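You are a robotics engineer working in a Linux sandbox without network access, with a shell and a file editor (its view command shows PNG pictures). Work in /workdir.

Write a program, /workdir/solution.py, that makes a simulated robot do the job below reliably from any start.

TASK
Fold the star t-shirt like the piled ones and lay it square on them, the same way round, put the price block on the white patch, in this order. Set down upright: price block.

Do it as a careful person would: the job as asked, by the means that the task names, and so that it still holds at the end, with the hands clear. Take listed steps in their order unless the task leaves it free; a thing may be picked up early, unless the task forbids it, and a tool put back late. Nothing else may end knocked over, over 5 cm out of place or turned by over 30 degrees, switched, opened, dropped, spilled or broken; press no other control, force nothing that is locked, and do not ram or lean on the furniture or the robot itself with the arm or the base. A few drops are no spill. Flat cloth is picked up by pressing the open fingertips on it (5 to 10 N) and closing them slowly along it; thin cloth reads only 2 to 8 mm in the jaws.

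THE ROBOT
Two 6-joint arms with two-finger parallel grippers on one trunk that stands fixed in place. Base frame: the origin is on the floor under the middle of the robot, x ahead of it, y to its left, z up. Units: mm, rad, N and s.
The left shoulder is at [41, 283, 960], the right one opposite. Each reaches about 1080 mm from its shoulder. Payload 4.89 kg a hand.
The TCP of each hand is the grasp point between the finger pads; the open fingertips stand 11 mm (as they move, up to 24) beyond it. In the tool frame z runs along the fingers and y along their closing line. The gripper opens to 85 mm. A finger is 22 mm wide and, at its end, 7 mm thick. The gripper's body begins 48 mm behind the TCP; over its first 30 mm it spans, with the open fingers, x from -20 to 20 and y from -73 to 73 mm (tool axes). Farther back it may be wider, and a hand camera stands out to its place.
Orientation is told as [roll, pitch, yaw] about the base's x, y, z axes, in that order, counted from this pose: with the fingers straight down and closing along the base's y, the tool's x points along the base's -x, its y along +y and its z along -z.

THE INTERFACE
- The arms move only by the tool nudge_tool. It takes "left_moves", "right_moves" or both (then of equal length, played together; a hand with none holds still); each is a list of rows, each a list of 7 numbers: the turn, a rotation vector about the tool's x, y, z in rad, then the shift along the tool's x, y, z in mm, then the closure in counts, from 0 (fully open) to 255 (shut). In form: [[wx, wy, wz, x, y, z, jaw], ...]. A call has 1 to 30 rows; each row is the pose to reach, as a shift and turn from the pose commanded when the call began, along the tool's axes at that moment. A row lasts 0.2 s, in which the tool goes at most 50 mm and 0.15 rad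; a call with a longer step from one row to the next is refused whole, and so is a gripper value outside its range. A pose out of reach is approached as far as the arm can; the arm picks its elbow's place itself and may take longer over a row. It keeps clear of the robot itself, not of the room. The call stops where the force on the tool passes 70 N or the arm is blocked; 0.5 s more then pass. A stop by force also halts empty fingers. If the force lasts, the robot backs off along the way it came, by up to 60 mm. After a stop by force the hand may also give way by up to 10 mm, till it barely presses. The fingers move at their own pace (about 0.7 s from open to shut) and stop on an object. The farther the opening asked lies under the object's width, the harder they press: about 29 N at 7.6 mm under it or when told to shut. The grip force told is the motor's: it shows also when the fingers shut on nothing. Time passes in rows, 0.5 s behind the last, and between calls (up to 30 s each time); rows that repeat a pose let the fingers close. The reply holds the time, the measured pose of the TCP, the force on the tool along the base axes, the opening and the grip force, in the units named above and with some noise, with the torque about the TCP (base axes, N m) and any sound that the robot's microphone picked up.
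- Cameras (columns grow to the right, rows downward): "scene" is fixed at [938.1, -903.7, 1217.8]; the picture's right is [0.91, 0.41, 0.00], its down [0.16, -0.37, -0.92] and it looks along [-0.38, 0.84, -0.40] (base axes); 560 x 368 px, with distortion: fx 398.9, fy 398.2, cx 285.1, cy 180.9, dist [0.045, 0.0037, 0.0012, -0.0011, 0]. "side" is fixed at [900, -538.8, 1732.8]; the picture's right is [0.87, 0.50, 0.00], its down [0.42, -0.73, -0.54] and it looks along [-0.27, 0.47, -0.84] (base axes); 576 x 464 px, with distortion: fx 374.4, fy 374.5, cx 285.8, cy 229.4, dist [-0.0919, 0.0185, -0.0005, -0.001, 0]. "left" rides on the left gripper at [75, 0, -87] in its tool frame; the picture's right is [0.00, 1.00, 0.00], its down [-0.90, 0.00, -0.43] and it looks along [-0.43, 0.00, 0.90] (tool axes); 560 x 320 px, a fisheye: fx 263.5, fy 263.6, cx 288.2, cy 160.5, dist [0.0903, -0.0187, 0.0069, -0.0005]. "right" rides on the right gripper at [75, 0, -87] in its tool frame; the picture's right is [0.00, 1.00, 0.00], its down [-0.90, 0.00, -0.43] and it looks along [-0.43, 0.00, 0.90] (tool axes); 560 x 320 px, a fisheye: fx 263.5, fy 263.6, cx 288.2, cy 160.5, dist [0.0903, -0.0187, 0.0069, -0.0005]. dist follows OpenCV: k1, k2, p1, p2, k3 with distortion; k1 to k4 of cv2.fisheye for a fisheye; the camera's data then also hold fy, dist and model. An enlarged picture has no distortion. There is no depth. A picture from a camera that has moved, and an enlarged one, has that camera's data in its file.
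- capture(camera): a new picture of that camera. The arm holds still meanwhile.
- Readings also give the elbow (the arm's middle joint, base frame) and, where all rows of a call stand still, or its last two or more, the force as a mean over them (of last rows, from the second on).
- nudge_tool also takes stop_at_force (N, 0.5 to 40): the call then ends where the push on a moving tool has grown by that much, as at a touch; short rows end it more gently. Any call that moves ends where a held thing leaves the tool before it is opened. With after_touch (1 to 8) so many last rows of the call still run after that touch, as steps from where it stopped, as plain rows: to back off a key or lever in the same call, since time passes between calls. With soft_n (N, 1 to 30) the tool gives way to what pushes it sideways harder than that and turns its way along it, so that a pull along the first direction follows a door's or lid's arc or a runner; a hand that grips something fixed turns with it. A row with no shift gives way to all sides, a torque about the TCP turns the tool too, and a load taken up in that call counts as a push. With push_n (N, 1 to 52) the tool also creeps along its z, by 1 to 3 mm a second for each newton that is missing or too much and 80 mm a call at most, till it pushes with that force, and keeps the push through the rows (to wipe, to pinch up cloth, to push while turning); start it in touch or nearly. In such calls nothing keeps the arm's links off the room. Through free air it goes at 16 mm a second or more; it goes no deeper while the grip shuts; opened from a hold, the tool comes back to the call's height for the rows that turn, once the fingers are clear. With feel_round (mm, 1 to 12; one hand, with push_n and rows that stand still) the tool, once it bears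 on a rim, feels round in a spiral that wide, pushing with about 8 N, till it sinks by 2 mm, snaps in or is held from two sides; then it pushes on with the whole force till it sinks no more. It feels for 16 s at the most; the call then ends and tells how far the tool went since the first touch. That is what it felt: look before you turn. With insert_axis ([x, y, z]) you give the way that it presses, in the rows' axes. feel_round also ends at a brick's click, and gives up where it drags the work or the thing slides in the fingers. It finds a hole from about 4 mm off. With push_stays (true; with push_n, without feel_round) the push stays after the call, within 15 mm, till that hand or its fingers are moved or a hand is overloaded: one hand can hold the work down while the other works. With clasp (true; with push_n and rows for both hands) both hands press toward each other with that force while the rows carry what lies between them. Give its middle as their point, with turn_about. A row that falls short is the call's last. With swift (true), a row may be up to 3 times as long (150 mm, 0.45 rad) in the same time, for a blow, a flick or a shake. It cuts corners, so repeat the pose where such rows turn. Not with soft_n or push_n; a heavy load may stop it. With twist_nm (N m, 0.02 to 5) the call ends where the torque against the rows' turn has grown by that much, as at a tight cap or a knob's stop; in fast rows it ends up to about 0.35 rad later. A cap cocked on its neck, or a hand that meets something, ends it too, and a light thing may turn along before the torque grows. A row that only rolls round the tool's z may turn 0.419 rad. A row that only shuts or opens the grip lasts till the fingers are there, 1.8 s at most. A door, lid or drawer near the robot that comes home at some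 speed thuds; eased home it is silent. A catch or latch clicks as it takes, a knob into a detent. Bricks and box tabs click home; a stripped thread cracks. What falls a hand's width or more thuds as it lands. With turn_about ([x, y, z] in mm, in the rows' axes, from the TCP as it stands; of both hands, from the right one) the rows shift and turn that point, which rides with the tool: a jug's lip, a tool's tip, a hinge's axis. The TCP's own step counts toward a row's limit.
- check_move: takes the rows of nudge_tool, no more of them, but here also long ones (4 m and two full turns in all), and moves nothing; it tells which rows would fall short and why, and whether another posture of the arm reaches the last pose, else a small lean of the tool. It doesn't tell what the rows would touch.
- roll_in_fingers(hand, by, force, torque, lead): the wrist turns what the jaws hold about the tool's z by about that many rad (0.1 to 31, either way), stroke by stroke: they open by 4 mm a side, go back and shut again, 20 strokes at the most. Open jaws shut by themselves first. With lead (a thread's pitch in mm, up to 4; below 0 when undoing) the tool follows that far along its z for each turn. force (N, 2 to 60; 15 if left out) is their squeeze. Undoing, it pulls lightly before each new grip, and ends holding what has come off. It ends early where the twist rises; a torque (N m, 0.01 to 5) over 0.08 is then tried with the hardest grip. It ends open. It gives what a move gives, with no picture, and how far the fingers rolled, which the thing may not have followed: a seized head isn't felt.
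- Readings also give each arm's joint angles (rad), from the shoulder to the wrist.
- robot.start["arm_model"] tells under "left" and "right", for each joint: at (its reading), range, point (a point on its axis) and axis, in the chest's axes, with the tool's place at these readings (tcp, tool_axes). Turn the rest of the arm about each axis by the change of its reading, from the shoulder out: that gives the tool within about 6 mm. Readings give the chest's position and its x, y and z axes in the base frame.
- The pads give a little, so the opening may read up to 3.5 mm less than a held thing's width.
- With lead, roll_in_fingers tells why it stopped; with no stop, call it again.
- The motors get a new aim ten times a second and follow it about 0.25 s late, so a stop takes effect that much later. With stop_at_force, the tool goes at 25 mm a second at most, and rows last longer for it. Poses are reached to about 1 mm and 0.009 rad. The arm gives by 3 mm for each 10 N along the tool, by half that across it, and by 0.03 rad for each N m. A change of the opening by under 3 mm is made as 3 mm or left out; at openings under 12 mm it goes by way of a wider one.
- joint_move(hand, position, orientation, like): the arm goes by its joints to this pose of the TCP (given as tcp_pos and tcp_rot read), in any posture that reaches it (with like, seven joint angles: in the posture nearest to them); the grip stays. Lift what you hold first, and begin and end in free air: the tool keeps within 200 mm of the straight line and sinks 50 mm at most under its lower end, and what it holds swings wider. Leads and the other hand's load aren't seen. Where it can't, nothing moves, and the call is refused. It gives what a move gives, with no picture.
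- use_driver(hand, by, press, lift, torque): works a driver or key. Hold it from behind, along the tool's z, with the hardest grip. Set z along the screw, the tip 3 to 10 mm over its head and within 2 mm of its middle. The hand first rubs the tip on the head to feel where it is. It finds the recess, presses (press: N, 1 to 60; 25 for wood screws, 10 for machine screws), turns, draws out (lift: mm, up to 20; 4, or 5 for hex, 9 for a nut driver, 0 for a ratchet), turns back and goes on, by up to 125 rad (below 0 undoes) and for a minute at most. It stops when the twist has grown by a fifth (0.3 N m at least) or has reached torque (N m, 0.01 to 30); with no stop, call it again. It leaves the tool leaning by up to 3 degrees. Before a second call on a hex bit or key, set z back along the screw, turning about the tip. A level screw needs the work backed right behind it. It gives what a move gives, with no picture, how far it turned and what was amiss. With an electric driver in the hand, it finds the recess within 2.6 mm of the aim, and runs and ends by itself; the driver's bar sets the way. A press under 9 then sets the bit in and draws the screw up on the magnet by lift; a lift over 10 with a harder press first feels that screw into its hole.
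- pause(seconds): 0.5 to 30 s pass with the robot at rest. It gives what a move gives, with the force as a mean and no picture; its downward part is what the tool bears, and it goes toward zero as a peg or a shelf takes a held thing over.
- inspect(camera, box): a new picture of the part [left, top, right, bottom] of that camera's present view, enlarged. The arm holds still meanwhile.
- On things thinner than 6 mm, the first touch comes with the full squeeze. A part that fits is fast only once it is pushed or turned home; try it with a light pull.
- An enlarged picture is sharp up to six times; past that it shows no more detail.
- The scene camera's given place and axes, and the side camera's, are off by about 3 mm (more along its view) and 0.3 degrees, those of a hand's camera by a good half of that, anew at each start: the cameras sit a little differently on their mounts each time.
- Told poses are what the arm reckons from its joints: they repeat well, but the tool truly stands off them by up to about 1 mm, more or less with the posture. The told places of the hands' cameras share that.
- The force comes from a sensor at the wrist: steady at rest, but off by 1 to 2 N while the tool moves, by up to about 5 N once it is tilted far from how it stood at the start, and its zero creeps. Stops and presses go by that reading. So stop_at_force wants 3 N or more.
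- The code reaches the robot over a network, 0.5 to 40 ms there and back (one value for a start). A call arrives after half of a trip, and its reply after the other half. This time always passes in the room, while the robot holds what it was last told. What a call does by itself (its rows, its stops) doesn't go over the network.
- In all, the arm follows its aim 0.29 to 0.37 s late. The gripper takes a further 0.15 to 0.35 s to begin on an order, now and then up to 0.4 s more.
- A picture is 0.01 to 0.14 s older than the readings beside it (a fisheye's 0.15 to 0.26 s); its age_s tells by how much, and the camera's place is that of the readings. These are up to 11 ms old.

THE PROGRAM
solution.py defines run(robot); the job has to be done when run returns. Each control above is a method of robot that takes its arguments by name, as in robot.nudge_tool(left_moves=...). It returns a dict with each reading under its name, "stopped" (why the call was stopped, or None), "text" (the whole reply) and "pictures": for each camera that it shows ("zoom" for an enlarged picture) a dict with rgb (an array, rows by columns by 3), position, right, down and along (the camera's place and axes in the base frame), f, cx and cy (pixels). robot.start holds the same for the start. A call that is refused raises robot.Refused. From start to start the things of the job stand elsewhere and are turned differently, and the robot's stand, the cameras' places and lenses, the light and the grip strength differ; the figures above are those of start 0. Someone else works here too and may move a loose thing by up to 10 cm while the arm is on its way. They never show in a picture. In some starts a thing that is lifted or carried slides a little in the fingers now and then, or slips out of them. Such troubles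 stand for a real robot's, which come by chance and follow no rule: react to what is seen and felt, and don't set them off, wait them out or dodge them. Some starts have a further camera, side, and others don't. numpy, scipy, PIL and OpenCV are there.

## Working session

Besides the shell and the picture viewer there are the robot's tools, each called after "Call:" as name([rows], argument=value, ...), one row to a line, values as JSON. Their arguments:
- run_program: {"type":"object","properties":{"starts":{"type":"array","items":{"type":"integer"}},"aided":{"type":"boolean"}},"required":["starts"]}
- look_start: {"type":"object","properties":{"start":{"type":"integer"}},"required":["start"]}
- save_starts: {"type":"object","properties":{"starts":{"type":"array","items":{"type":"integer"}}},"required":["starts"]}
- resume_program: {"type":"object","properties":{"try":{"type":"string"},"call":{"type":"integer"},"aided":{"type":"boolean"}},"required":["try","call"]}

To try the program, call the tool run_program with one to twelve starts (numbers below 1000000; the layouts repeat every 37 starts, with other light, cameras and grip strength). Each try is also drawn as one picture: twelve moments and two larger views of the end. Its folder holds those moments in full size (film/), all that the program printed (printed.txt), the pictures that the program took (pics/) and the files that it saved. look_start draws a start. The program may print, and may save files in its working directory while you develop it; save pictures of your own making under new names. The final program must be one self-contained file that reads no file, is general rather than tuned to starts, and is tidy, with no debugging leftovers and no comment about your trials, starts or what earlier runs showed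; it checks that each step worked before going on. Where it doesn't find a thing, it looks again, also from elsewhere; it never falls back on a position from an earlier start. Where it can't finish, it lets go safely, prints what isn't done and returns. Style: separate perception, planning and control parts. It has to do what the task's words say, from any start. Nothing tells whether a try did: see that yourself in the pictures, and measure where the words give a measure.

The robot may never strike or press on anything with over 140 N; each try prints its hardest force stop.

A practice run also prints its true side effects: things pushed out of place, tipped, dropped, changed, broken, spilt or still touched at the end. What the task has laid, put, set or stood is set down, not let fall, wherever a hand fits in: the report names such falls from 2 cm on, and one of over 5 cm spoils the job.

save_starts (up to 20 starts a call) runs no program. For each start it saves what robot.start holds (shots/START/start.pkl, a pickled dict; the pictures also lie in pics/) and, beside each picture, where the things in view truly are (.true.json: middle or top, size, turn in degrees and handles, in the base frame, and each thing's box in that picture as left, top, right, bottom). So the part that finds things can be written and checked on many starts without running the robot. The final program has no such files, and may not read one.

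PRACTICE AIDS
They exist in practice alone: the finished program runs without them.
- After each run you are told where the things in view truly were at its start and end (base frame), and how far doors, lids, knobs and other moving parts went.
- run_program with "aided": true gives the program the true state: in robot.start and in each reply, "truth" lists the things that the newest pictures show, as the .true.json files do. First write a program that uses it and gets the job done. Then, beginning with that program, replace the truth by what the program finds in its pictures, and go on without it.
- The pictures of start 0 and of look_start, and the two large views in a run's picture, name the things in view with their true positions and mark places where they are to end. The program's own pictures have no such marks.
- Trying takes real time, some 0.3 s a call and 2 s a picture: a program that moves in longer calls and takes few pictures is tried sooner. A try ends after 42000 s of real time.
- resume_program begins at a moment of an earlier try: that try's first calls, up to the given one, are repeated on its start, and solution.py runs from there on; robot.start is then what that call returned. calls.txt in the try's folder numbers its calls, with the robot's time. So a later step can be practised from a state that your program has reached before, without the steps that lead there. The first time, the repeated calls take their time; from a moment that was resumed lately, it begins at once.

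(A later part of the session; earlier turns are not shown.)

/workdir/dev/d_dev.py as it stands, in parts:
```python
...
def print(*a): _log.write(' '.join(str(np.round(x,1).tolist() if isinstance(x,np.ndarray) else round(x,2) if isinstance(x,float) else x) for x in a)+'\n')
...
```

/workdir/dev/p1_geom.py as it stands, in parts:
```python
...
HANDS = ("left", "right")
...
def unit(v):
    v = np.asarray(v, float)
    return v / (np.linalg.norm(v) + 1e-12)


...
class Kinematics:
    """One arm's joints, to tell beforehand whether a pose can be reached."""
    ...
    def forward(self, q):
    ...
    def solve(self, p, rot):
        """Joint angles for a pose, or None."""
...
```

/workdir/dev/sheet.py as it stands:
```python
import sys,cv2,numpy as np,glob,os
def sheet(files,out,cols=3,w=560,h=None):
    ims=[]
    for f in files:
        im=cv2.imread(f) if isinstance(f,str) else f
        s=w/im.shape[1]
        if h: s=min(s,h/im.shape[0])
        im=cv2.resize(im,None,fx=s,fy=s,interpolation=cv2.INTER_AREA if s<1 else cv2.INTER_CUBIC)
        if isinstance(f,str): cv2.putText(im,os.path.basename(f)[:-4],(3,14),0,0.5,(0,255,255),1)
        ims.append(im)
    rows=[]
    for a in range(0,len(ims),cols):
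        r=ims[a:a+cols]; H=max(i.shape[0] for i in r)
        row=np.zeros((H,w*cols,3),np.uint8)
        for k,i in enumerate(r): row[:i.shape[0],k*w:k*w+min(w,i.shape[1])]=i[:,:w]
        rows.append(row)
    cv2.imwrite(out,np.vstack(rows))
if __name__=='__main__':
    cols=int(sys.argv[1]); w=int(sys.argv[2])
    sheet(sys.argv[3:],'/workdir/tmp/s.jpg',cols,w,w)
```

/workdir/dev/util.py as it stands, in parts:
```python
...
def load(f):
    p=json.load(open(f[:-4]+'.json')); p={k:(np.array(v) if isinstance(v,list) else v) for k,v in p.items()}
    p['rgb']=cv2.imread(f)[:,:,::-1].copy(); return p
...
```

```bash
cd /workdir/dev; cat lib.py fake.py fake_sil.py grid.py; python3 - <<'E'
import pickle,glob,collections,re
for f in sorted(glob.glob('/workdir/runs/015_*/d/01_check.pkl')):
    d=pickle.load(open(f,'rb')); print(f,len(d['out']))
    c=collections.Counter()
    for p,r in d['out']:
        c[re.sub(r'[-\d.]+','#',r['text'])[:150]]+=1
    for k,v in c.most_common(): print(v,repr(k))
    print(d['out'][2][1])
E
```

```text
import pickle,glob,os,sys,json
import numpy as np,cv2
sys.path.insert(0,'/workdir/dev')
for f in('p1_geom.py','p2_cam.py'): exec(open('/workdir/dev/'+f).read())
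from sheet import sheet
def unpack(x):
    if isinstance(x,dict):
        if set(x)=={'origin','angle'}: return Frame(x['origin'],x['angle'])
        return {k:(cv2.imdecode(np.frombuffer(v,np.uint8),1) if k=='rgb' else unpack(v)) for k,v in x.items()}
    if isinstance(x,list): return [unpack(v) for v in x]
    return x
def LD(f): return unpack(pickle.load(open(f,'rb')))
def G(run,tag): return sorted(glob.glob(f'/workdir/runs/{run}/d/*_{tag}.pkl'),key=lambda f:(f.split('/')[3][:3],int(f.split('start')[1].split('/')[0].split('_')[0]),f))
def name(f): return f.split('/')[3].replace('_start','/')+' '+os.path.basename(f)[:-4]
def bgr(p,txt=None):
    im=np.ascontiguousarray((p['rgb'] if isinstance(p,dict) else p)[:,:,::-1])
    if txt: cv2.putText(im,txt,(3,int(im.shape[1]/22)),0,im.shape[1]/700,(0,255,255),max(1,im.shape[1]//400))
    return im
def rectify(pic,T,ur,vr,z,res=1.5):
    U,V=np.meshgrid(np.arange(ur[1],ur[0],-res),np.arange(vr[1],vr[0],-res),indexing='ij')
    q=project(pic,T.origin+U[...,None]*T.u+V[...,None]*T.v+UP*z).astype(np.float32)
    return cv2.remap(pic['rgb'],q[...,0],q[...,1],cv2.INTER_LINEAR)
def show(ims,cols,w): sheet(ims,'/workdir/tmp/s.jpg',cols,w,w)
def truth(i):
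    th={}
    for f in glob.glob(f'/workdir/shots/{i%37}/pics/*.true.json'):
        for t in json.load(open(f))['things']: th[t['name']]=t
    return th
"""kinematic stub: runs solution.py without cloth, to catch code errors and unreachable rows"""
import sys,os,pickle,numpy as np,json,glob
from scipy.spatial.transform import Rotation
FD=np.diag([-1.,1,-1])
class Refused(Exception): pass
class Fake:
    Refused=Refused
    def __init__(s,i,ns):
        s.start=pickle.load(open(f'/workdir/shots/{i%37}/start.pkl','rb')); s.st={k:v for k,v in s.start.items() if k not in('pictures','arm_model')}
        s.ns=ns; s.st['stopped']=None
        s.kin={h:ns['Kinematics'](s.start['arm_model'][h],np.array(s.start['chest position'])) for h in('left','right')}
        s.pose={h:(np.array(s.st[h+'_tcp_pos'],float),Rotation.from_euler('xyz',s.st[h+'_tcp_rot']).as_matrix()@FD) for h in s.kin}
        s.bad=[]; s.hook=None
    def nudge_tool(s,left_moves=None,right_moves=None,swift=False,**o):
        for h,m in(('left',left_moves),('right',right_moves)):
            if m is None: continue
            assert 1<=len(m)<=30
            p0,R0=s.pose[h]; pp,Rp=p0,R0
            if 'stop_at_force' in o: m=m[:max(1,len(m)//2)]
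            for r in m:
                p=p0+R0@np.array(r[3:6]); R=R0@Rotation.from_rotvec(r[:3]).as_matrix()
                rv=Rotation.from_matrix(Rp.T@R).as_rotvec(); a=np.linalg.norm(rv); k=3 if swift else 1
                roll=np.linalg.norm(rv[:2])<1e-3 and np.linalg.norm(p-pp)<1e-3
                assert np.linalg.norm(p-pp)<=50*k+1e-6 and a<=(0.419 if roll else 0.15*k)+1e-6,(h,np.linalg.norm(p-pp),a)
                if s.kin[h].solve(p,R) is None: s.bad.append((round(s.st['t'],1),h,p.round().tolist()))
                pp,Rp=p,R
            s.pose[h]=(p,R); s.st[h+'_tcp_pos']=p.tolist(); s.st[h+'_tcp_rot']=Rotation.from_matrix(R@FD).as_euler('xyz').tolist()
            s.st[h+'_finger_gap']=max(2.5,85*(1-r[6]/255)); n=len(m)
        s.st['t']=round(s.st['t']+0.2*n+0.5,1); return dict(s.st)
    def pic(s,camera):
        p=dict(s.start['pictures'].get(camera) or s.start['pictures']['scene'])
        if camera in s.pose:
            q,R=s.pose[camera]; p.update(position=q+R@[75,0,-87],right=R@[0,1,0],down=R@[-.9,0,-.43],along=R@[-.43,0,.9])
        return p
    def capture(s,camera):
        if s.hook: s.st['truth']=s.hook(s)
        return dict(s.st,pictures={camera:s.pic(camera)})
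    def inspect(s,camera,box): return dict(s.st,pictures={'zoom':s.pic(camera)})
    def pause(s,seconds): s.st['t']+=seconds; return dict(s.st)
def hook(s):
    th,T=s.ns['setup'](None); E=s.ns['EDGE']; s.n=getattr(s,'n',0)
    held=[h for h in s.pose if s.st[h+'_finger_gap']<5]
    hi=[h for h in held if s.pose[h][0][2]>1150]
    neck=T.point(E+400,325,741); cs=[T.point(a,325+b,750).tolist() for a in(E-26,E+200) for b in(-95,95)]
    if len(hi)==1:
        p=s.pose[hi[0]][0]; L=p[2]-740-180 if p[2]<1250 else 450
        oc=[p-[0,30,L-50],p-[0,-30,L-60],p-[10,10,L-20],p-[0,0,L]]
    elif held==['right']: p=s.pose['right'][0]; oc=[p,p,at_h(p+[269,340,0]),at_h(p)]
    else: oc=[T.point(E,325+159,741),T.point(E,325-159,741),T.point(E+295,547,741),T.point(E+295,103,741)]
    return [dict(name='star',own_corners=[list(x) for x in oc],neck=list(neck),lies_open=1,top_z=750.,corners=cs)]
def at_h(p): return np.array([p[0],p[1],741])
if __name__=='__main__':
    for i in map(int,sys.argv[1:]):
        d=f'/workdir/tmp/fake/x_start{i}'; os.makedirs(d,exist_ok=True); os.chdir(d)
        ns={}; exec(compile(open('/workdir/solution.py').read(),'solution.py','exec'),ns)
        ns['SAVE']=lambda *a,**k:None
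        exec(open('/workdir/dev/fake_sil.py').read(),ns)
        r=Fake(i,ns); r.hook=hook; ns['run'](r)
        log=open('log.txt').read()
        print(i,'t',r.st['t'],'bad',len(r.bad),r.bad[:3],log[log.index('File')-20:][-400:] if 'File' in log else '')

_sv=shirt_view; _Sil=Silhouette
def shirt_view(rig,h,T,ur,vr,tag,others={},z=Z):
    global Silhouette
    def make(v,mask):
        half=np.array([complex(*p) for p in HALF_OUTLINE]); o=np.r_[half[:0:-1].conj(),half]
        if tag=='diag':
            o=o[:19]; o[0]=o[1]; a=np.exp(-1j*np.radians(141)); o=(o-(-426-150j))*a+complex(*T.local(tip(rig,'left')))
        elif tag=='C': o=(o-(-38-95j))*-1j+complex(*T.local(tip(rig,'right'))) if VAR['plan']=='roll' else o*-1j+complex(EDGE+160,140)
        elif tag=='half': o=np.maximum(o.real,-225)+1j*o.imag+complex(EDGE+245,305 if VAR['side']>0 else 330)
        elif tag=='strip': o=(o.real+1j*np.clip(o.imag,-95,95))*-1j+complex(75,160)
        elif tag=='packet': o=(np.maximum(o.real,-229)+1j*np.clip(o.imag,-95,95))*-1j+complex(75,340)
        else: o=np.array([-114-95j,114-95j,114+95j,-114+95j])
        m=np.zeros(v.u.shape,np.uint8); cv2.fillPoly(m,[np.c_[(o.imag-v.v[0,0])/v.step,(o.real-v.u[0,0])/v.step].astype(np.int32)],1)
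        return _Sil(v,m>0)
    Silhouette=make
    return _sv(rig,h,T,ur,vr,tag,others,z)
import sys; sys.path.insert(0,'/workdir/dev')
from lib import *
run=sys.argv[1]; starts=sys.argv[2].split(','); tags=sys.argv[3].split(','); w=int(sys.argv[4]) if len(sys.argv)>4 else 300
R={'strip':((-90,250),(120,620),745),'C':((-90,380),(90,640),743),'diag':((-90,330),(90,640),743),'half':((-90,260),(90,580),748),'packet':((-70,220),(290,640),752),'piled':((-150,150),(-170,170),800)}
ims=[]
if starts==['all']: starts=sorted((d.split('start')[1] for d in glob.glob(f'/workdir/runs/{run}_*')),key=lambda s:int(s.split('_')[0]))
for s in starts:
    for tag in tags:
        fs=G(f'{run}_start{s}',tag)
        if not fs: ims.append(np.zeros((w*2//3,w,3),np.uint8)); continue
        d=LD(fs[-1]); nm=f'{s} {tag}'
        im=rectify(d['pics'][1],d['T'],*R[tag][:2],R[tag][2],(R[tag][1][1]-R[tag][1][0])/w) if tag in R and 'T' in d else d['pics'][-1]['rgb']
        k=min(w/im.shape[1],0.88*w/im.shape[0]); ims.append(bgr(cv2.resize(im,None,fx=k,fy=k,interpolation=cv2.INTER_AREA),nm))
show(ims,int(sys.argv[5]) if len(sys.argv)>5 else len(tags),w)
/workdir/runs/015_start0/d/01_check.pkl 243
151 'every row is in reach'
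36 'left hand would fall short: row #, # (row #: the arm would meet the other arm; short by # mm and # rad; another posture of the arm reaches the last po'
34 'left hand would fall short: row # (row #: the arm would meet the other arm; short by # mm and # rad; another posture of the arm reaches the last pose)'
8 'left hand would fall short: row #, # (row #: the arm would meet the other arm; short by # mm and # rad; no clear posture reaches the last pose from he'
5 'left hand would fall short: row # (row #: the arm would meet the other arm; short by # mm and # rad; no clear posture reaches the last pose from here;'
3 'right hand would fall short: row #, #, # (row #: the arm would meet the other arm; short by # mm and # rad; no clear posture reaches the last pose fro'
2 'right hand would fall short: row #, # (row #: the arm would meet the other arm; short by # mm and # rad; no clear posture reaches the last pose from h'
1 'right hand would fall short: row # (row #: the arm would meet the other arm; short by # mm and # rad; no clear posture reaches the last pose from here'
1 'right hand would fall short: row # (row #: the arm would meet the other arm; short by # mm and # rad; another posture of the arm reaches the last pose'
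1 'left hand would fall short: row #, #, #, # (row #: the arm would meet the other arm; short by # mm and # rad; another posture of the arm reaches the l'
1 'left hand would fall short: row #, #, # (row #: the arm would meet the other arm; short by # mm and # rad; no clear posture reaches the last pose from'
{'stopped': None, 'text': 'left hand would fall short: row 6 (row 6: the arm would meet the other arm; short by 2.0 mm and 0.07 rad; no clear posture reaches the last pose from here; it does with the tool turned by [0.0, -0.262, 0.0] rad about the base axes)\nright hand would fall short: row 6 (row 6: the arm would meet the other arm; short by 2.0 mm and 0.07 rad; another posture of the arm reaches the last pose)', 'left hand would fall short': 'row 6 (row 6: the arm would meet the other arm; short by 2.0 mm and 0.07 rad; no clear posture reaches the last pose from here; it does with the tool turned by [0.0, -0.262, 0.0] rad about the base axes)', 'right hand would fall short': 'row 6 (row 6: the arm would meet the other arm; short by 2.0 mm and 0.07 rad; another posture of the arm reaches the last pose)', 'truth': [{'name': 'blue star t-shirt', 'centre': [835.0, 458.0, 778.0], 'corners': [[750.0, 526.0, 757.0], [775.0, 367.0, 753.0], [895.0, 365.0, 755.0], [848.0, 566.0, 749.0]], 'top_z': 864.0, 'own_corners': [[775.0, 491.0, 746.0], [824.0, 464.0, 745.0], [816.0, 362.0, 745.0], [822.0, 558.0, 749.0]], 'lies_open': 0.21, 'neck': [912.0, 412.0, 745.0]}, {'name': 'price block', 'centre': [723.0, -442.0, 755.0], 'size': [52.0, 26.0, 30.0], 'yaw': 123.0, 'tilt': 0, 'foot_top_z': [740.0, 770.0]}, {'name': 'white patch', 'top': [652.0, -204.0, 748.0], 'size': [80.0, 45.0], 'yaw': -90.0}, {'name': 'folded blue t-shirt', 'centre': [825.0, -209.0, 779.0], 'size': [189.0, 229.0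, 21.0], 'yaw': -89.0, 'tilt': 0, 'foot_top_z': [769.0, 790.0]}, {'name': 'folded blue t-shirt', 'centre': [835.0, -205.0, 758.0], 'size': [189.0, 229.0, 21.0], 'yaw': -91.0, 'tilt': 0, 'foot_top_z': [746.0, 770.0]}, {'name': 'black stall board', 'centre': [790.0, -204.0, 744.0], 'size': [240.0, 335.0, 8.0], 'yaw': -90.0, 'tilt': 0, 'foot_top_z': [740.0, 748.0]}, {'name': 'grey tub', 'centre': [1099.0, -320.0, 780.0], 'size': [270.0, 220.0, 80.0], 'yaw': -90.0, 'tilt': 0, 'foot_top_z': [740.0, 820.0]}, {'name': 'tea towel', 'centre': [1104.0, -337.0, 767.0], 'corners': [[1009.0, -437.0, 753.0], [1115.0, -451.0, 779.0], [1211.0, -363.0, 824.0], [1078.0, -227.0, 759.0]], 'top_z': 824.0, 'own_corners': [[1080.0, -297.0, 745.0], [1191.0, -302.0, 751.0], [1211.0, -363.0, 824.0], [1020.0, -451.0, 752.0]], 'lies_open': 0.23}]}
/workdir/runs/015_start2/d/01_check.pkl 248
234 'every row is in reach'
8 'left hand would fall short: row # (row #: the arm would meet the other arm; short by # mm and # rad; another posture of the arm reaches the last pose)'
5 'left hand would fall short: row #, # (row #: the arm would meet the other arm; short by # mm and # rad; another posture of the arm reaches the last po'
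1 'right hand would fall short: row # (row #: the arm would meet the other arm; short by # mm and # rad; no clear posture reaches the last pose from here'
{'stopped': None, 'text': 'every row is in reach', 'every row is in reach': '', 'truth': [{'name': 'blue star t-shirt', 'centre': [856.0, 406.0, 770.0], 'corners': [[745.0, 397.0, 757.0], [886.0, 312.0, 750.0], [956.0, 430.0, 746.0], [783.0, 499.0, 749.0]], 'top_z': 847.0, 'own_corners': [[790.0, 394.0, 746.0], [843.0, 414.0, 746.0], [914.0, 340.0, 745.0], [771.0, 475.0, 749.0]], 'lies_open': 0.21, 'neck': [937.0, 445.0, 746.0]}, {'name': 'price block', 'centre': [712.0, -428.0, 755.0], 'size': [52.0, 26.0, 30.0], 'yaw': 123.0, 'tilt': 0, 'foot_top_z': [740.0, 770.0]}, {'name': 'white patch', 'top': [654.0, -197.0, 748.0], 'size': [80.0, 45.0], 'yaw': -92.0}, {'name': 'white tub', 'centre': [850.0, 414.0, 780.0], 'size': [270.0, 220.0, 80.0], 'yaw': -70.0, 'tilt': 0, 'foot_top_z': [740.0, 820.0]}]}
/workdir/runs/015_start31/d/01_check.pkl 260
254 'every row is in reach'
4 'left hand would fall short: row # (row #: the arm would meet the other arm; short by # mm and # rad; another posture of the arm reaches the last pose)'
2 'left hand would fall short: row #, # (row #: the arm would meet the other arm; short by # mm and # rad; another posture of the arm reaches the last po'
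{'stopped': None, 'text': 'every row is in reach', 'every row is in reach': '', 'truth': [{'name': 'blue star t-shirt', 'centre': [747.0, 349.0, 778.0], 'corners': [[642.0, 378.0, 757.0], [727.0, 242.0, 753.0], [844.0, 326.0, 762.0], [682.0, 459.0, 750.0]], 'top_z': 864.0, 'own_corners': [[679.0, 355.0, 746.0], [734.0, 350.0, 745.0], [766.0, 253.0, 745.0], [696.0, 436.0, 749.0]], 'lies_open': 0.21, 'neck': [835.0, 336.0, 745.0]}, {'name': 'price block', 'centre': [681.0, -463.0, 755.0], 'size': [52.0, 26.0, 30.0], 'yaw': 73.0, 'tilt': 0, 'foot_top_z': [740.0, 770.0]}, {'name': 'white patch', 'top': [607.0, -273.0, 748.0], 'size': [80.0, 45.0], 'yaw': -93.0}, {'name': 'white tub', 'centre': [740.0, 346.0, 780.0], 'size': [270.0, 220.0, 80.0], 'yaw': -95.0, 'tilt': 0, 'foot_top_z': [740.0, 820.0]}, {'name': 'black stall board', 'centre': [744.0, -280.0, 744.0], 'size': [240.0, 335.0, 8.0], 'yaw': -93.0, 'tilt': 0, 'foot_top_z': [740.0, 748.0]}, {'name': 'folded blue t-shirt', 'centre': [779.0, -287.0, 779.0], 'size': [189.0, 229.0, 21.0], 'yaw': -92.0, 'tilt': 0, 'foot_top_z': [769.0, 790.0]}, {'name': 'folded blue t-shirt', 'centre': [789.0, -286.0, 758.0], 'size': [189.0, 229.0, 21.0], 'yaw': -95.0, 'tilt': 0, 'foot_top_z': [746.0, 770.0]}]}
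```

```bash
cd /workdir/dev; cat > /workdir/tmp/cap.py <<'E'
import sys; sys.path.insert(0,'/workdir/dev')
from lib import *
import re
def segd(a,b,c,d):
    s=np.linspace(0,1,12)[:,None]
    P=a+s*(b-a); Q=c+s*(d-c)
    return np.linalg.norm(P[:,None]-Q[None],axis=2).min()
rows=[]
for f in sorted(glob.glob('/workdir/runs/015_*/d/01_check.pkl')):
    d=pickle.load(open(f,'rb')); st=d['start']
    kin={h:Kinematics(st['arm_model'][h],np.array(st['chest position'])) for h in HANDS}
    for paths,r in d['out']:
        bad=set()
        for m in re.finditer(r'fall short: row ([\d, ]+) \(',r['text']): bad|={int(x) for x in m.group(1).split(',')}
        n=len(paths['left']); first=min(bad) if bad else n+1
        for k in {min(first,n+1)-1,first}:
            if k<1 or k>n: continue
            ch={}
            for h in HANDS:
                p,R,_=paths[h][k-1]; q=kin[h].solve(p,R)
                if q is None: break
                t,rot,pts,ax=kin[h].forward(q); ch[h]=(t,rot,pts,ax)
            else: rows.append((k==first,ch))
print(len(rows),sum(r[0] for r in rows))
t,rot,pts,ax=rows[0][1]['left']; print((pts-t)@rot,ax@rot)
pickle.dump(rows,open('/workdir/tmp/cap.pkl','wb'))
print(st['arm_model']['left'])
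E
python3 /workdir/tmp/cap.py
```

```text
863 112
[[-6.04898764e+02  4.98255073e+02 -3.61288701e+02]
 [-5.02872008e+02  5.71233945e+02 -4.18843156e+02]
 [-3.99073957e+02  1.41332781e+02 -4.65660712e+02]
 [-1.52045680e+02  1.42218149e+01 -1.89089703e+02]
 [-5.82417568e+01  8.13561276e+01 -2.42009907e+02]
 [-1.41999988e-02 -2.83999959e-06 -1.41999999e+02]] [[-5.75607849e-02  6.66591266e-01  7.43197713e-01]
 [-7.39295396e-01 -5.28741934e-01  4.16982355e-01]
 [-7.39295396e-01 -5.28741934e-01  4.16982355e-01]
 [ 7.39295396e-01  5.28741934e-01 -4.16982355e-01]
 [ 5.81728600e-01 -8.13382958e-01 -9.66256244e-07]
 [ 1.18082987e-16  1.99999991e-08 -1.00000000e+00]]
{'at': [-0.12008, 0.21799, 0.0, 1.51966, 1.73765, 1.57202, -0.12147], 'range': [[-2.96706, 2.96706], [-1.65806, 1.95477], [0.0, 0.0], [0.03491, 2.86234], [-1.15192, 4.76475], [-2.96706, 2.96706], [-3.05433, 3.05433]], 'point': [[60.0, 420.0, 0.0], [76.5, 283.0, 0.0], [76.5, 283.0, 0.0], [152.1, 424.1, 414.9], [535.9, 470.4, 349.8], [551.1, 344.3, 349.8], [650.4, 356.4, 249.8]], 'axis': [[0.0, 0.0, -1.0], [-0.1199, 0.9928, 0.0], [0.0, 0.0, 0.0], [-0.1199, 0.9928, 0.0], [0.1199, -0.9928, 0.0], [0.9928, 0.1199, 0.0], [0.0002, -0.0012, 1.0]], 'slides': [False, False, False, False, False, False, False], 'tcp': [650.3, 356.6, 107.7], 'tool_axes': [[-1.0, 0.0014, 0.0002], [0.0014, 1.0, 0.0012], [-0.0002, 0.0012, -1.0]]}
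```

```bash
cd /workdir/dev; cat > /workdir/tmp/cap2.py <<'E'
import sys; sys.path.insert(0,'/workdir/dev')
from lib import *
rows=pickle.load(open('/workdir/tmp/cap.pkl','rb'))
def spheres(t,R,pts,ax):
    z=R[:,2]; w=t-242*z
    S=[t-10*z,t-60*z,t-100*z,t-142*z,t-190*z,w,t+R@[75,0,-87],t+R@[0,45,-40],t+R@[0,-45,-40],pts[4],(pts[4]+w)/2,pts[3],(pts[3]+pts[4])/2,w-40*z,pts[4]+unit(pts[4]-w)*45,pts[3]+(pts[2]-pts[3])*.25,pts[3]+(pts[2]-pts[3])*.5]
    return np.array(S)
D=np.array([np.linalg.norm(spheres(*c['left'])[:,None]-spheres(*c['right'])[None],axis=2) for _,c in rows]); y=np.array([r[0] for r in rows])
def gap(r): return (D-r[:,None]-r[None]).reshape(len(D),-1).min(1)
def cost(r): return np.logaddexp(0,np.where(y,1,-1)*gap(r)/3).sum()+1e-4*((r-50)**2).sum()
r=optimize.minimize(cost,np.full(D.shape[1],45.),method='Powell').x
g=gap(r); print(r.round(),cost(r)); print('hit',np.percentile(g[y],[0,10,50,90,98,100]).round(),'free',np.percentile(g[~y],[0,1,2,5,10,50]).round())
import collections
print(collections.Counter(tuple(sorted(np.unravel_index((d-r[:,None]-r[None]).argmin(),d.shape))) for d in D[y]))
E
python3 /workdir/tmp/cap2.py
```

```text
[39. -5. -8. 13. 11. 12. -8.  8. 12. 53. 56. 21. 21.  1. 60. 50. 50.] 662.8954996038354
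hit [-26. -18.  -4.  22. 156. 196.] free [-62. -17.  -7.   0.   7.  68.]
Counter({(np.int64(6), np.int64(14)): 23, (np.int64(3), np.int64(14)): 21, (np.int64(4), np.int64(14)): 11, (np.int64(0), np.int64(14)): 9, (np.int64(8), np.int64(14)): 6, (np.int64(10), np.int64(14)): 5, (np.int64(8), np.int64(9)): 5, (np.int64(3), np.int64(9)): 5, (np.int64(10), np.int64(10)): 5, (np.int64(3), np.int64(10)): 4, (np.int64(0), np.int64(6)): 3, (np.int64(0), np.int64(7)): 3, (np.int64(8), np.int64(10)): 2, (np.int64(7), np.int64(14)): 2, (np.int64(5), np.int64(14)): 1, (np.int64(6), np.int64(8)): 1, (np.int64(6), np.int64(10)): 1, (np.int64(4), np.int64(9)): 1, (np.int64(7), np.int64(10)): 1, (np.int64(0), np.int64(9)): 1, (np.int64(0), np.int64(10)): 1, (np.int64(9), np.int64(10)): 1})
```

```bash
cd /workdir/dev; cat >> /workdir/tmp/cap2.py <<'E'
from scipy.special import logsumexp
def sgap(r,k): return -k*logsumexp(-(D-r[:,None]-r[None]).reshape(len(D),-1)/k,axis=1)
r=np.array([15,45,45,45,45,55,30,20,20,55,50,55,50,45,40,50,55.])
for k,s in((10,10),(4,5),(1.5,3)):
    r=optimize.minimize(lambda r:np.log1p(np.logaddexp(0,np.where(y,1,-1)*sgap(r,k)/s)).sum()+1e-4*((r-40)**2).sum(),r,method='L-BFGS-B').x
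    g=gap(r); print(r.round()); print('hit',np.percentile(g[y],[0,10,50,90,98,100]).round(),'free',np.percentile(g[~y],[0,1,2,5,10,50]).round())
print(collections.Counter(tuple(int(x) for x in np.unravel_index((d-r[:,None]-r[None]).argmin(),d.shape)) for d in D[y]))
for i in np.flatnonzero(y&(g>15)): print(i,g[i].round(),rows[i][1]['left'][0].round(),rows[i][1]['right'][0].round(),rows[i][1]['left'][1][:,2].round(2),rows[i][1]['right'][1][:,2].round(2))
E
python3 /workdir/tmp/cap2.py | tail -40
```

```text
[39. -5. -8. 13. 11. 12. -8.  8. 12. 53. 56. 21. 21.  1. 60. 50. 50.] 662.8954996038354
hit [-26. -18.  -4.  22. 156. 196.] free [-62. -17.  -7.   0.   7.  68.]
Counter({(np.int64(6), np.int64(14)): 23, (np.int64(3), np.int64(14)): 21, (np.int64(4), np.int64(14)): 11, (np.int64(0), np.int64(14)): 9, (np.int64(8), np.int64(14)): 6, (np.int64(10), np.int64(14)): 5, (np.int64(8), np.int64(9)): 5, (np.int64(3), np.int64(9)): 5, (np.int64(10), np.int64(10)): 5, (np.int64(3), np.int64(10)): 4, (np.int64(0), np.int64(6)): 3, (np.int64(0), np.int64(7)): 3, (np.int64(8), np.int64(10)): 2, (np.int64(7), np.int64(14)): 2, (np.int64(5), np.int64(14)): 1, (np.int64(6), np.int64(8)): 1, (np.int64(6), np.int64(10)): 1, (np.int64(4), np.int64(9)): 1, (np.int64(7), np.int64(10)): 1, (np.int64(0), np.int64(9)): 1, (np.int64(0), np.int64(10)): 1, (np.int64(9), np.int64(10)): 1})
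[ 12.  -9. -21.   8.  13.  -6.  -4. -15.  -3.  60.  41.   8.  10. -14.
  45.  28.  33.]
hit [-17.  -8.   6.  43. 193. 236.] free [-51. -13.   6.  14.  22. 101.]
[17. 16. -9. 18. 20.  4.  1. -4.  9. 59. 53. 18. 16. -3. 46. 38. 39.]
hit [-23. -16.  -4.  35. 180. 229.] free [-60. -25.  -1.   6.  12.  84.]
[17. 20. -4. 19. 21.  8.  2. -0. 12. 59. 55. 23. 19.  3. 47. 40. 40.]
hit [-26. -18.  -6.  33. 176. 228.] free [-61. -28.  -3.   4.   9.  81.]
Counter({(6, 14): 18, (3, 9): 15, (3, 14): 13, (8, 9): 10, (4, 14): 10, (4, 9): 9, (6, 9): 6, (10, 10): 5, (3, 10): 3, (9, 0): 3, (14, 7): 3, (14, 8): 3, (6, 10): 2, (14, 0): 2, (8, 6): 1, (8, 10): 1, (0, 6): 1, (6, 4): 1, (8, 14): 1, (10, 7): 1, (9, 7): 1, (9, 1): 1, (10, 9): 1, (9, 10): 1})
61 19.0 [ 745. -125. 1059.] [ 854. -149. 1042.] [ 0.49  0.02 -0.87] [ 0.68  0.47 -0.57]
129 17.0 [ 696. -184. 1059.] [ 861. -128. 1044.] [ 0.14 -0.3  -0.94] [ 0.13  0.53 -0.84]
205 16.0 [ 733. -159. 1061.] [ 883. -169. 1045.] [ 0.6  -0.01 -0.8 ] [ 0.41  0.37 -0.83]
236 34.0 [ 717. -129. 1044.] [ 828. -168. 1058.] [ 0.26 -0.55 -0.79] [ 0.77  0.15 -0.62]
372 104.0 [955. 391. 811.] [655. 274. 903.] [ 0.6  -0.3  -0.74] [ 0.62  0.04 -0.78]
381 124.0 [935. 389. 789.] [639. 230. 888.] [ 0.71 -0.21 -0.68] [ 0.66 -0.18 -0.73]
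426 20.0 [939. 344. 803.] [688. 256. 891.] [ 0.8  -0.07 -0.6 ] [ 0.67  0.01 -0.74]
428 177.0 [937. 506. 801.] [578. 252. 897.] [ 0.55 -0.11 -0.83] [ 0.4  -0.21 -0.89]
431 219.0 [933. 489. 800.] [645. 238. 887.] [ 0.21 -0.17 -0.96] [ 0.67 -0.17 -0.73]
512 132.0 [857. 388. 784.] [576. 249. 890.] [ 0.1  -0.08 -0.99] [ 0.6  -0.01 -0.8 ]
516 135.0 [944. 381. 774.] [555. 192. 910.] [ 0.54  0.03 -0.84] [ 0.15 -0.24 -0.96]
531 45.0 [929. 346. 779.] [617. 281. 918.] [ 0.8   0.01 -0.59] [ 0.41  0.2  -0.89]
538 89.0 [950. 377. 775.] [631. 283. 901.] [ 0.45 -0.23 -0.86] [ 0.54  0.05 -0.84]
567 228.0 [942. 505. 789.] [569. 261. 894.] [ 0.6  -0.3  -0.74] [ 0.64 -0.16 -0.75]
588 173.0 [902. 477. 773.] [596. 293. 891.] [ 0.53 -0.51 -0.68] [ 0.51 -0.08 -0.85]
594 38.0 [904. 403. 805.] [567. 302. 895.] [ 0.8   0.14 -0.58] [ 0.23  0.17 -0.96]
```

```bash
cd /workdir; ls runs | grep 014; python3 dev/grid.py 014 2157,2384,2113,2206 diag,C,hangH,half,over,rev,laid,piled 330 4
```

```text
014_start2000
014_start2044
014_start2089
014_start2113
014_start2157
014_start2206
014_start2225
014_start2270
014_start2319
014_start2338
014_start2384
014_start2431
```

View /workdir/tmp/s.jpg

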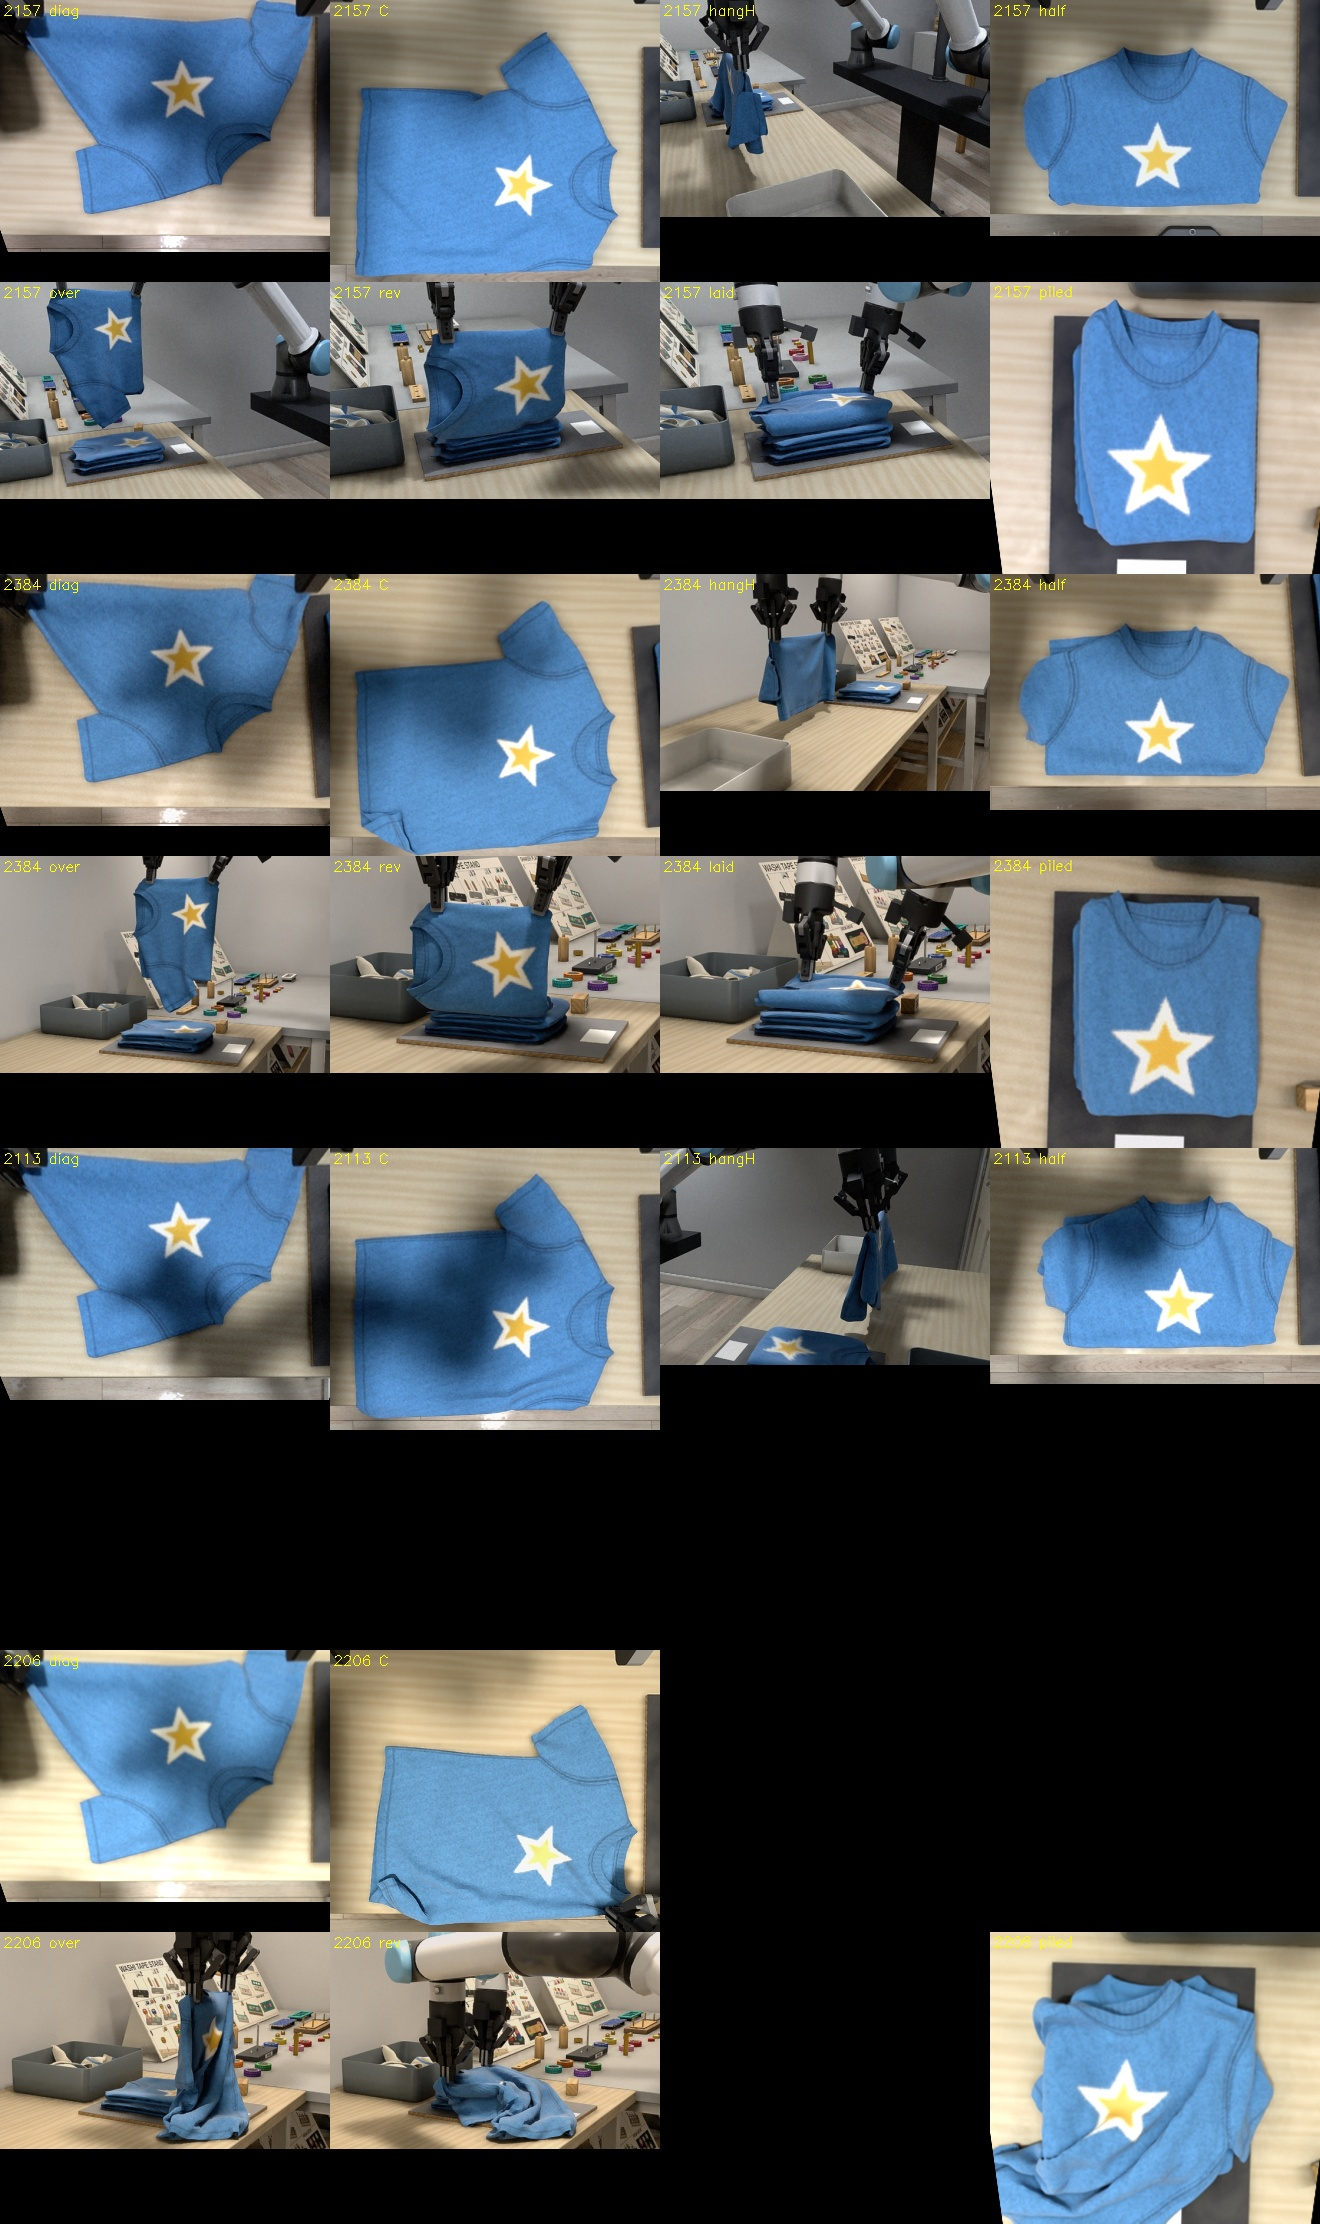

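```bash
cd /workdir/runs; for s in 2157 2384 2113 2000 2225 2270 2044; do echo == $s; sed -n '/^half [-0-9]/,$p' 014_start$s/log.txt | grep -v truth\ \\[ | cut -c1-210 | head -8; done; tail -22 014_start2157/calls.txt | cut -c1-120
```

```text
== 2157
tilt {'right': np.float64(0.0), 'left': np.float64(0.35)}
   t=98.5 r=1687 n=5 l:[531, 146, 918] F[0.6, 0.3, 1.0] gap 34.0/0.0 
   t=100.8 r=1689 n=8 l:[530, 66, 836] F[0.4, 0.5, 1.2] gap 34.0/0.0 r:[705, 68, 832] F[-0.5, -0.1, -0.4] gap 33.7/0.0 
   t=102.0 r=1703 n=3 l:[531, 66, 768] F[1.3, 0.7, 6.0] gap 34.0/0.0 r:[705, 67, 767] F[-1.9, -0.5, 8.5] gap 34.0/0.4 
   t=109.7 r=1929 n=9 l:[531, 66, 769] F[1.6, 0.2, 7.6] gap 5.4/3.0 r:[705, 67, 768] F[-1.6, 0.1, 7.1] gap 6.8/8.6 
   t=116.2 r=2296 n=29 l:[630, -248, 1170] F[0.7, 0.7, 0.5] gap 3.7/27.9 r:[809, -248, 1174] F[-0.9, 0.0, -1.2] gap 6.1/5.5 
   t=119.1 r=2413 n=10 l:[627, -78, 976] F[1.0, 0.2, 0.9] gap 3.7/27.8 r:[806, -75, 980] F[-0.9, 0.9, -0.2] gap 6.1/5.5 
   t=121.9 r=2524 n=10 l:[630, -260, 831] F[1.1, 1.1, 1.5] gap 3.7/27.9 r:[807, -266, 832] F[-0.7, 0.4, 0.1] gap 6.1/5.7 
== 2384
tilt {'right': np.float64(0.0), 'left': np.float64(0.35)}
   t=98.7 r=1664 n=5 l:[581, 97, 918] F[1.1, 1.0, 0.3] gap 33.7/0.1 
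   t=101.1 r=1666 n=8 l:[581, 18, 835] F[-0.3, 1.1, 0.9] gap 33.7/0.1 r:[744, 19, 832] F[0.4, -0.5, 0.2] gap 34.4/0.1 
   t=102.4 r=1683 n=3 l:[580, 18, 769] F[-1.5, 2.1, 9.6] gap 34.0/1.1 r:[744, 18, 768] F[-1.1, -1.3, 8.8] gap 34.7/1.3 
   t=111.1 r=1963 n=9 l:[580, 18, 770] F[0.2, 2.5, 7.0] gap 4.9/8.0 r:[744, 19, 770] F[0.3, -0.9, 7.4] gap 7.6/10.6 
   t=117.4 r=2119 n=28 l:[681, -290, 1169] F[1.5, 1.7, 0.0] gap 4.0/5.1 r:[852, -282, 1173] F[-1.1, 0.4, -0.5] gap 6.8/7.8 
   t=121.2 r=2219 n=10 l:[669, -126, 978] F[1.6, 0.2, 0.1] gap 4.0/5.1 r:[835, -110, 978] F[-0.4, 0.4, -0.4] gap 6.8/7.4 
   t=125.0 r=2333 n=10 l:[685, -307, 832] F[1.4, 2.5, 0.8] gap 4.0/5.4 r:[854, -298, 832] F[-2.0, -0.3, 0.4] gap 6.8/7.1 
== 2113
tilt {'right': np.float64(0.2), 'left': np.float64(0.55)}
   t=108.4 r=1829 n=5 l:[671, 211, 915] F[-0.4, 0.9, 0.9] gap 34.4/0.0 
   t=111.5 r=1832 n=11 l:[672, 132, 834] F[-0.6, 1.2, 1.8] gap 34.4/0.0 r:[837, 134, 832] F[0.5, 0.0, 0.0] gap 34.0/0.0 
   t=112.7 r=1847 n=3 l:[672, 131, 769] F[-0.6, 2.6, 7.9] gap 34.7/0.1 r:[836, 134, 768] F[0.5, -0.3, 8.7] gap 34.4/0.9 
   t=121.2 r=2073 n=9 l:[670, 131, 770] F[-1.2, 0.4, 7.7] gap 7.2/4.5 r:[836, 134, 769] F[-0.5, -0.2, 7.2] gap 5.6/3.2 
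   t=123.1 r=2115 n=23 l:[670, 91, 891] F[-0.6, 0.5, 1.9] gap 0.0/16.3 r:[839, 92, 894] F[1.1, 0.3, -0.4] gap 3.2/30.8 stopped in row 5 (left hand): the held thing left the tool; the commanded pose is now the m
lution.py", line 642, in plan_half
    rig.move(way(at(F0,-2,0,Z+60,0),at(F0,0,-90,Z+220,0),at(F0,20,-120,H,0.5),at(P,un,75,H)),speed=200,rest=5); TEE(rig)
== 2000
tilt {'right': np.float64(0.25), 'left': np.float64(0.6)}
   t=103.0 r=1972 n=6 l:[621, 284, 916] F[1.3, -0.6, -0.8] gap 34.6/0.0 
   t=106.0 r=1975 n=11 l:[621, 204, 835] F[0.9, 0.4, -1.4] gap 34.6/0.0 r:[788, 204, 833] F[0.0, 0.5, -0.6] gap 34.6/0.0 
   t=107.3 r=1989 n=3 l:[621, 204, 768] F[2.7, 1.2, 8.5] gap 34.9/0.8 r:[788, 205, 769] F[0.0, 0.2, 7.4] gap 34.9/0.4 
   t=114.9 r=2198 n=9 l:[621, 204, 769] F[1.7, -2.1, 8.2] gap 3.5/26.0 r:[788, 204, 770] F[0.7, 0.2, 7.1] gap 4.8/3.8 
   t=119.2 r=2281 n=23 l:[698, -49, 1169] F[1.5, 0.3, -1.1] gap 3.2/25.5 r:[863, -63, 1170] F[-1.1, 1.4, -1.1] gap 3.2/25.5 
    ~~~~~~~~~~~~~~~~~~~~~~~~~~~~~~~~~~~~~~~~~~~~~~~~^^^^^^^^^^^^^^^
  File "solution.py", line 642, in plan_half
== 2225
tilt {'right': np.float64(0.45), 'left': np.float64(0.8)}
   t=114.7 r=1882 n=7 l:[672, 291, 912] F[-1.2, 0.2, 0.9] gap 33.9/0.1 
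   t=117.6 r=1884 n=11 l:[672, 211, 833] F[-1.3, 0.5, 1.3] gap 33.9/0.0 r:[836, 214, 833] F[0.6, 0.9, 0.6] gap 34.5/0.0 
   t=118.8 r=1897 n=3 l:[672, 211, 767] F[-1.8, 1.1, 9.5] gap 33.9/0.2 r:[837, 214, 769] F[-1.1, 0.3, 8.7] gap 34.5/1.0 
   t=127.3 r=2119 n=9 l:[671, 211, 767] F[-1.5, 1.5, 8.5] gap 4.5/5.1 r:[835, 214, 769] F[-0.3, 2.1, 8.3] gap 4.5/5.2 
   t=133.1 r=2243 n=25 l:[775, -131, 1171] F[0.4, 1.6, 0.3] gap 3.9/5.0 r:[940, -139, 1170] F[-0.4, 0.4, 0.6] gap 3.9/3.7 
   t=134.2 r=2262 n=11 l:[775, -131, 1165] F[0.0, 1.2, 0.6] gap 3.9/4.6 r:[940, -138, 1158] F[-0.4, 0.9, 0.9] gap 3.9/3.9 
half,'roll':plan_roll}[VAR['plan']](rig,T,S,E,pts)
== 2270
tilt {'right': np.float64(0.1), 'left': np.float64(0.44999999999999996)}
   t=109.1 r=1860 n=4 l:[676, 151, 918] F[1.0, -0.3, -1.6] gap 34.0/0.0 
   t=111.6 r=1862 n=8 l:[676, 70, 837] F[1.1, 0.4, -0.9] gap 34.0/0.1 r:[847, 75, 833] F[0.1, 0.5, 0.3] gap 34.4/0.0 
   t=112.9 r=1876 n=3 l:[676, 70, 769] F[1.7, 0.4, 3.5] gap 34.0/0.1 r:[848, 75, 768] F[0.1, 0.1, 7.4] gap 34.8/1.5 
   t=121.1 r=2135 n=9 l:[677, 70, 770] F[0.4, 0.3, 7.6] gap 4.8/6.8 r:[847, 76, 769] F[0.1, 0.1, 7.5] gap 3.7/11.9 
   t=127.8 r=2273 n=29 l:[776, -245, 1165] F[0.0, -0.4, -1.8] gap 4.4/4.4 r:[946, -250, 1171] F[-0.3, 0.6, 0.3] gap 3.3/9.6 
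   t=130.1 r=2316 n=11 l:[779, -134, 1013] F[0.4, 0.1, -0.9] gap 4.4/4.8 r:[946, -149, 1031] F[0.1, -0.2, 0.3] gap 3.3/10.1 
half,'roll':plan_roll}[VAR['plan']](rig,T,S,E,pts)
== 2044
tilt {'right': np.float64(0.0), 'left': np.float64(0.35)}
   t=100.1 r=1778 n=5 l:[523, -8, 916] F[0.0, 0.3, 0.0] gap 33.7/0.0 
   t=103.2 r=1780 n=8 l:[523, -89, 834] F[-0.4, 0.8, 0.0] gap 33.7/0.2 r:[690, -90, 833] F[0.0, -0.3, 0.2] gap 33.7/0.1 
   t=104.4 r=1799 n=3 l:[524, -90, 768] F[0.8, 0.6, 8.8] gap 34.0/1.7 r:[690, -89, 767] F[-0.1, -0.7, 7.9] gap 34.0/0.8 
   t=108.6 r=1923 n=9 l:[523, -89, 768] F[0.1, 1.1, 7.1] gap 2.2/38.7 r:[690, -88, 769] F[0.3, 0.5, 6.9] gap 3.0/38.9 
   t=115.1 r=2059 n=29 l:[622, -396, 1164] F[0.0, 0.7, 0.0] gap 1.9/38.7 r:[800, -410, 1174] F[-0.9, 0.1, 0.0] gap 3.0/39.2 
   t=118.2 r=2125 n=11 l:[631, -234, 952] F[-0.1, 0.0, -0.2] gap 1.9/38.5 r:[802, -237, 953] F[-0.2, -0.4, -0.2] gap 3.0/38.7 
   t=121.7 r=2222 n=9 l:[623, -411, 829] F[-0.1, 1.4, 0.7] gap 1.9/39.2 r:[798, -427, 832] F[-0.2, -0.2, -0.4] gap 3.0/39.3 
51 98.5 s nudge_tool
52 100.8 s nudge_tool
53 102.0 s nudge_tool
54 109.7 s nudge_tool
55 116.2 s nudge_tool
56 116.3 s capture
57 116.3 s capture
58 116.4 s inspect
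59 119.1 s nudge_tool
60 119.1 s capture
61 119.2 s capture
62 119.2 s inspect
63 121.9 s nudge_tool
64 121.9 s capture
65 122.0 s capture
66 122.0 s inspect
67 125.1 s nudge_tool
68 129.4 s nudge_tool
69 129.4 s capture
70 129.4 s inspect
71 129.5 s capture
72 129.6 s inspect
```

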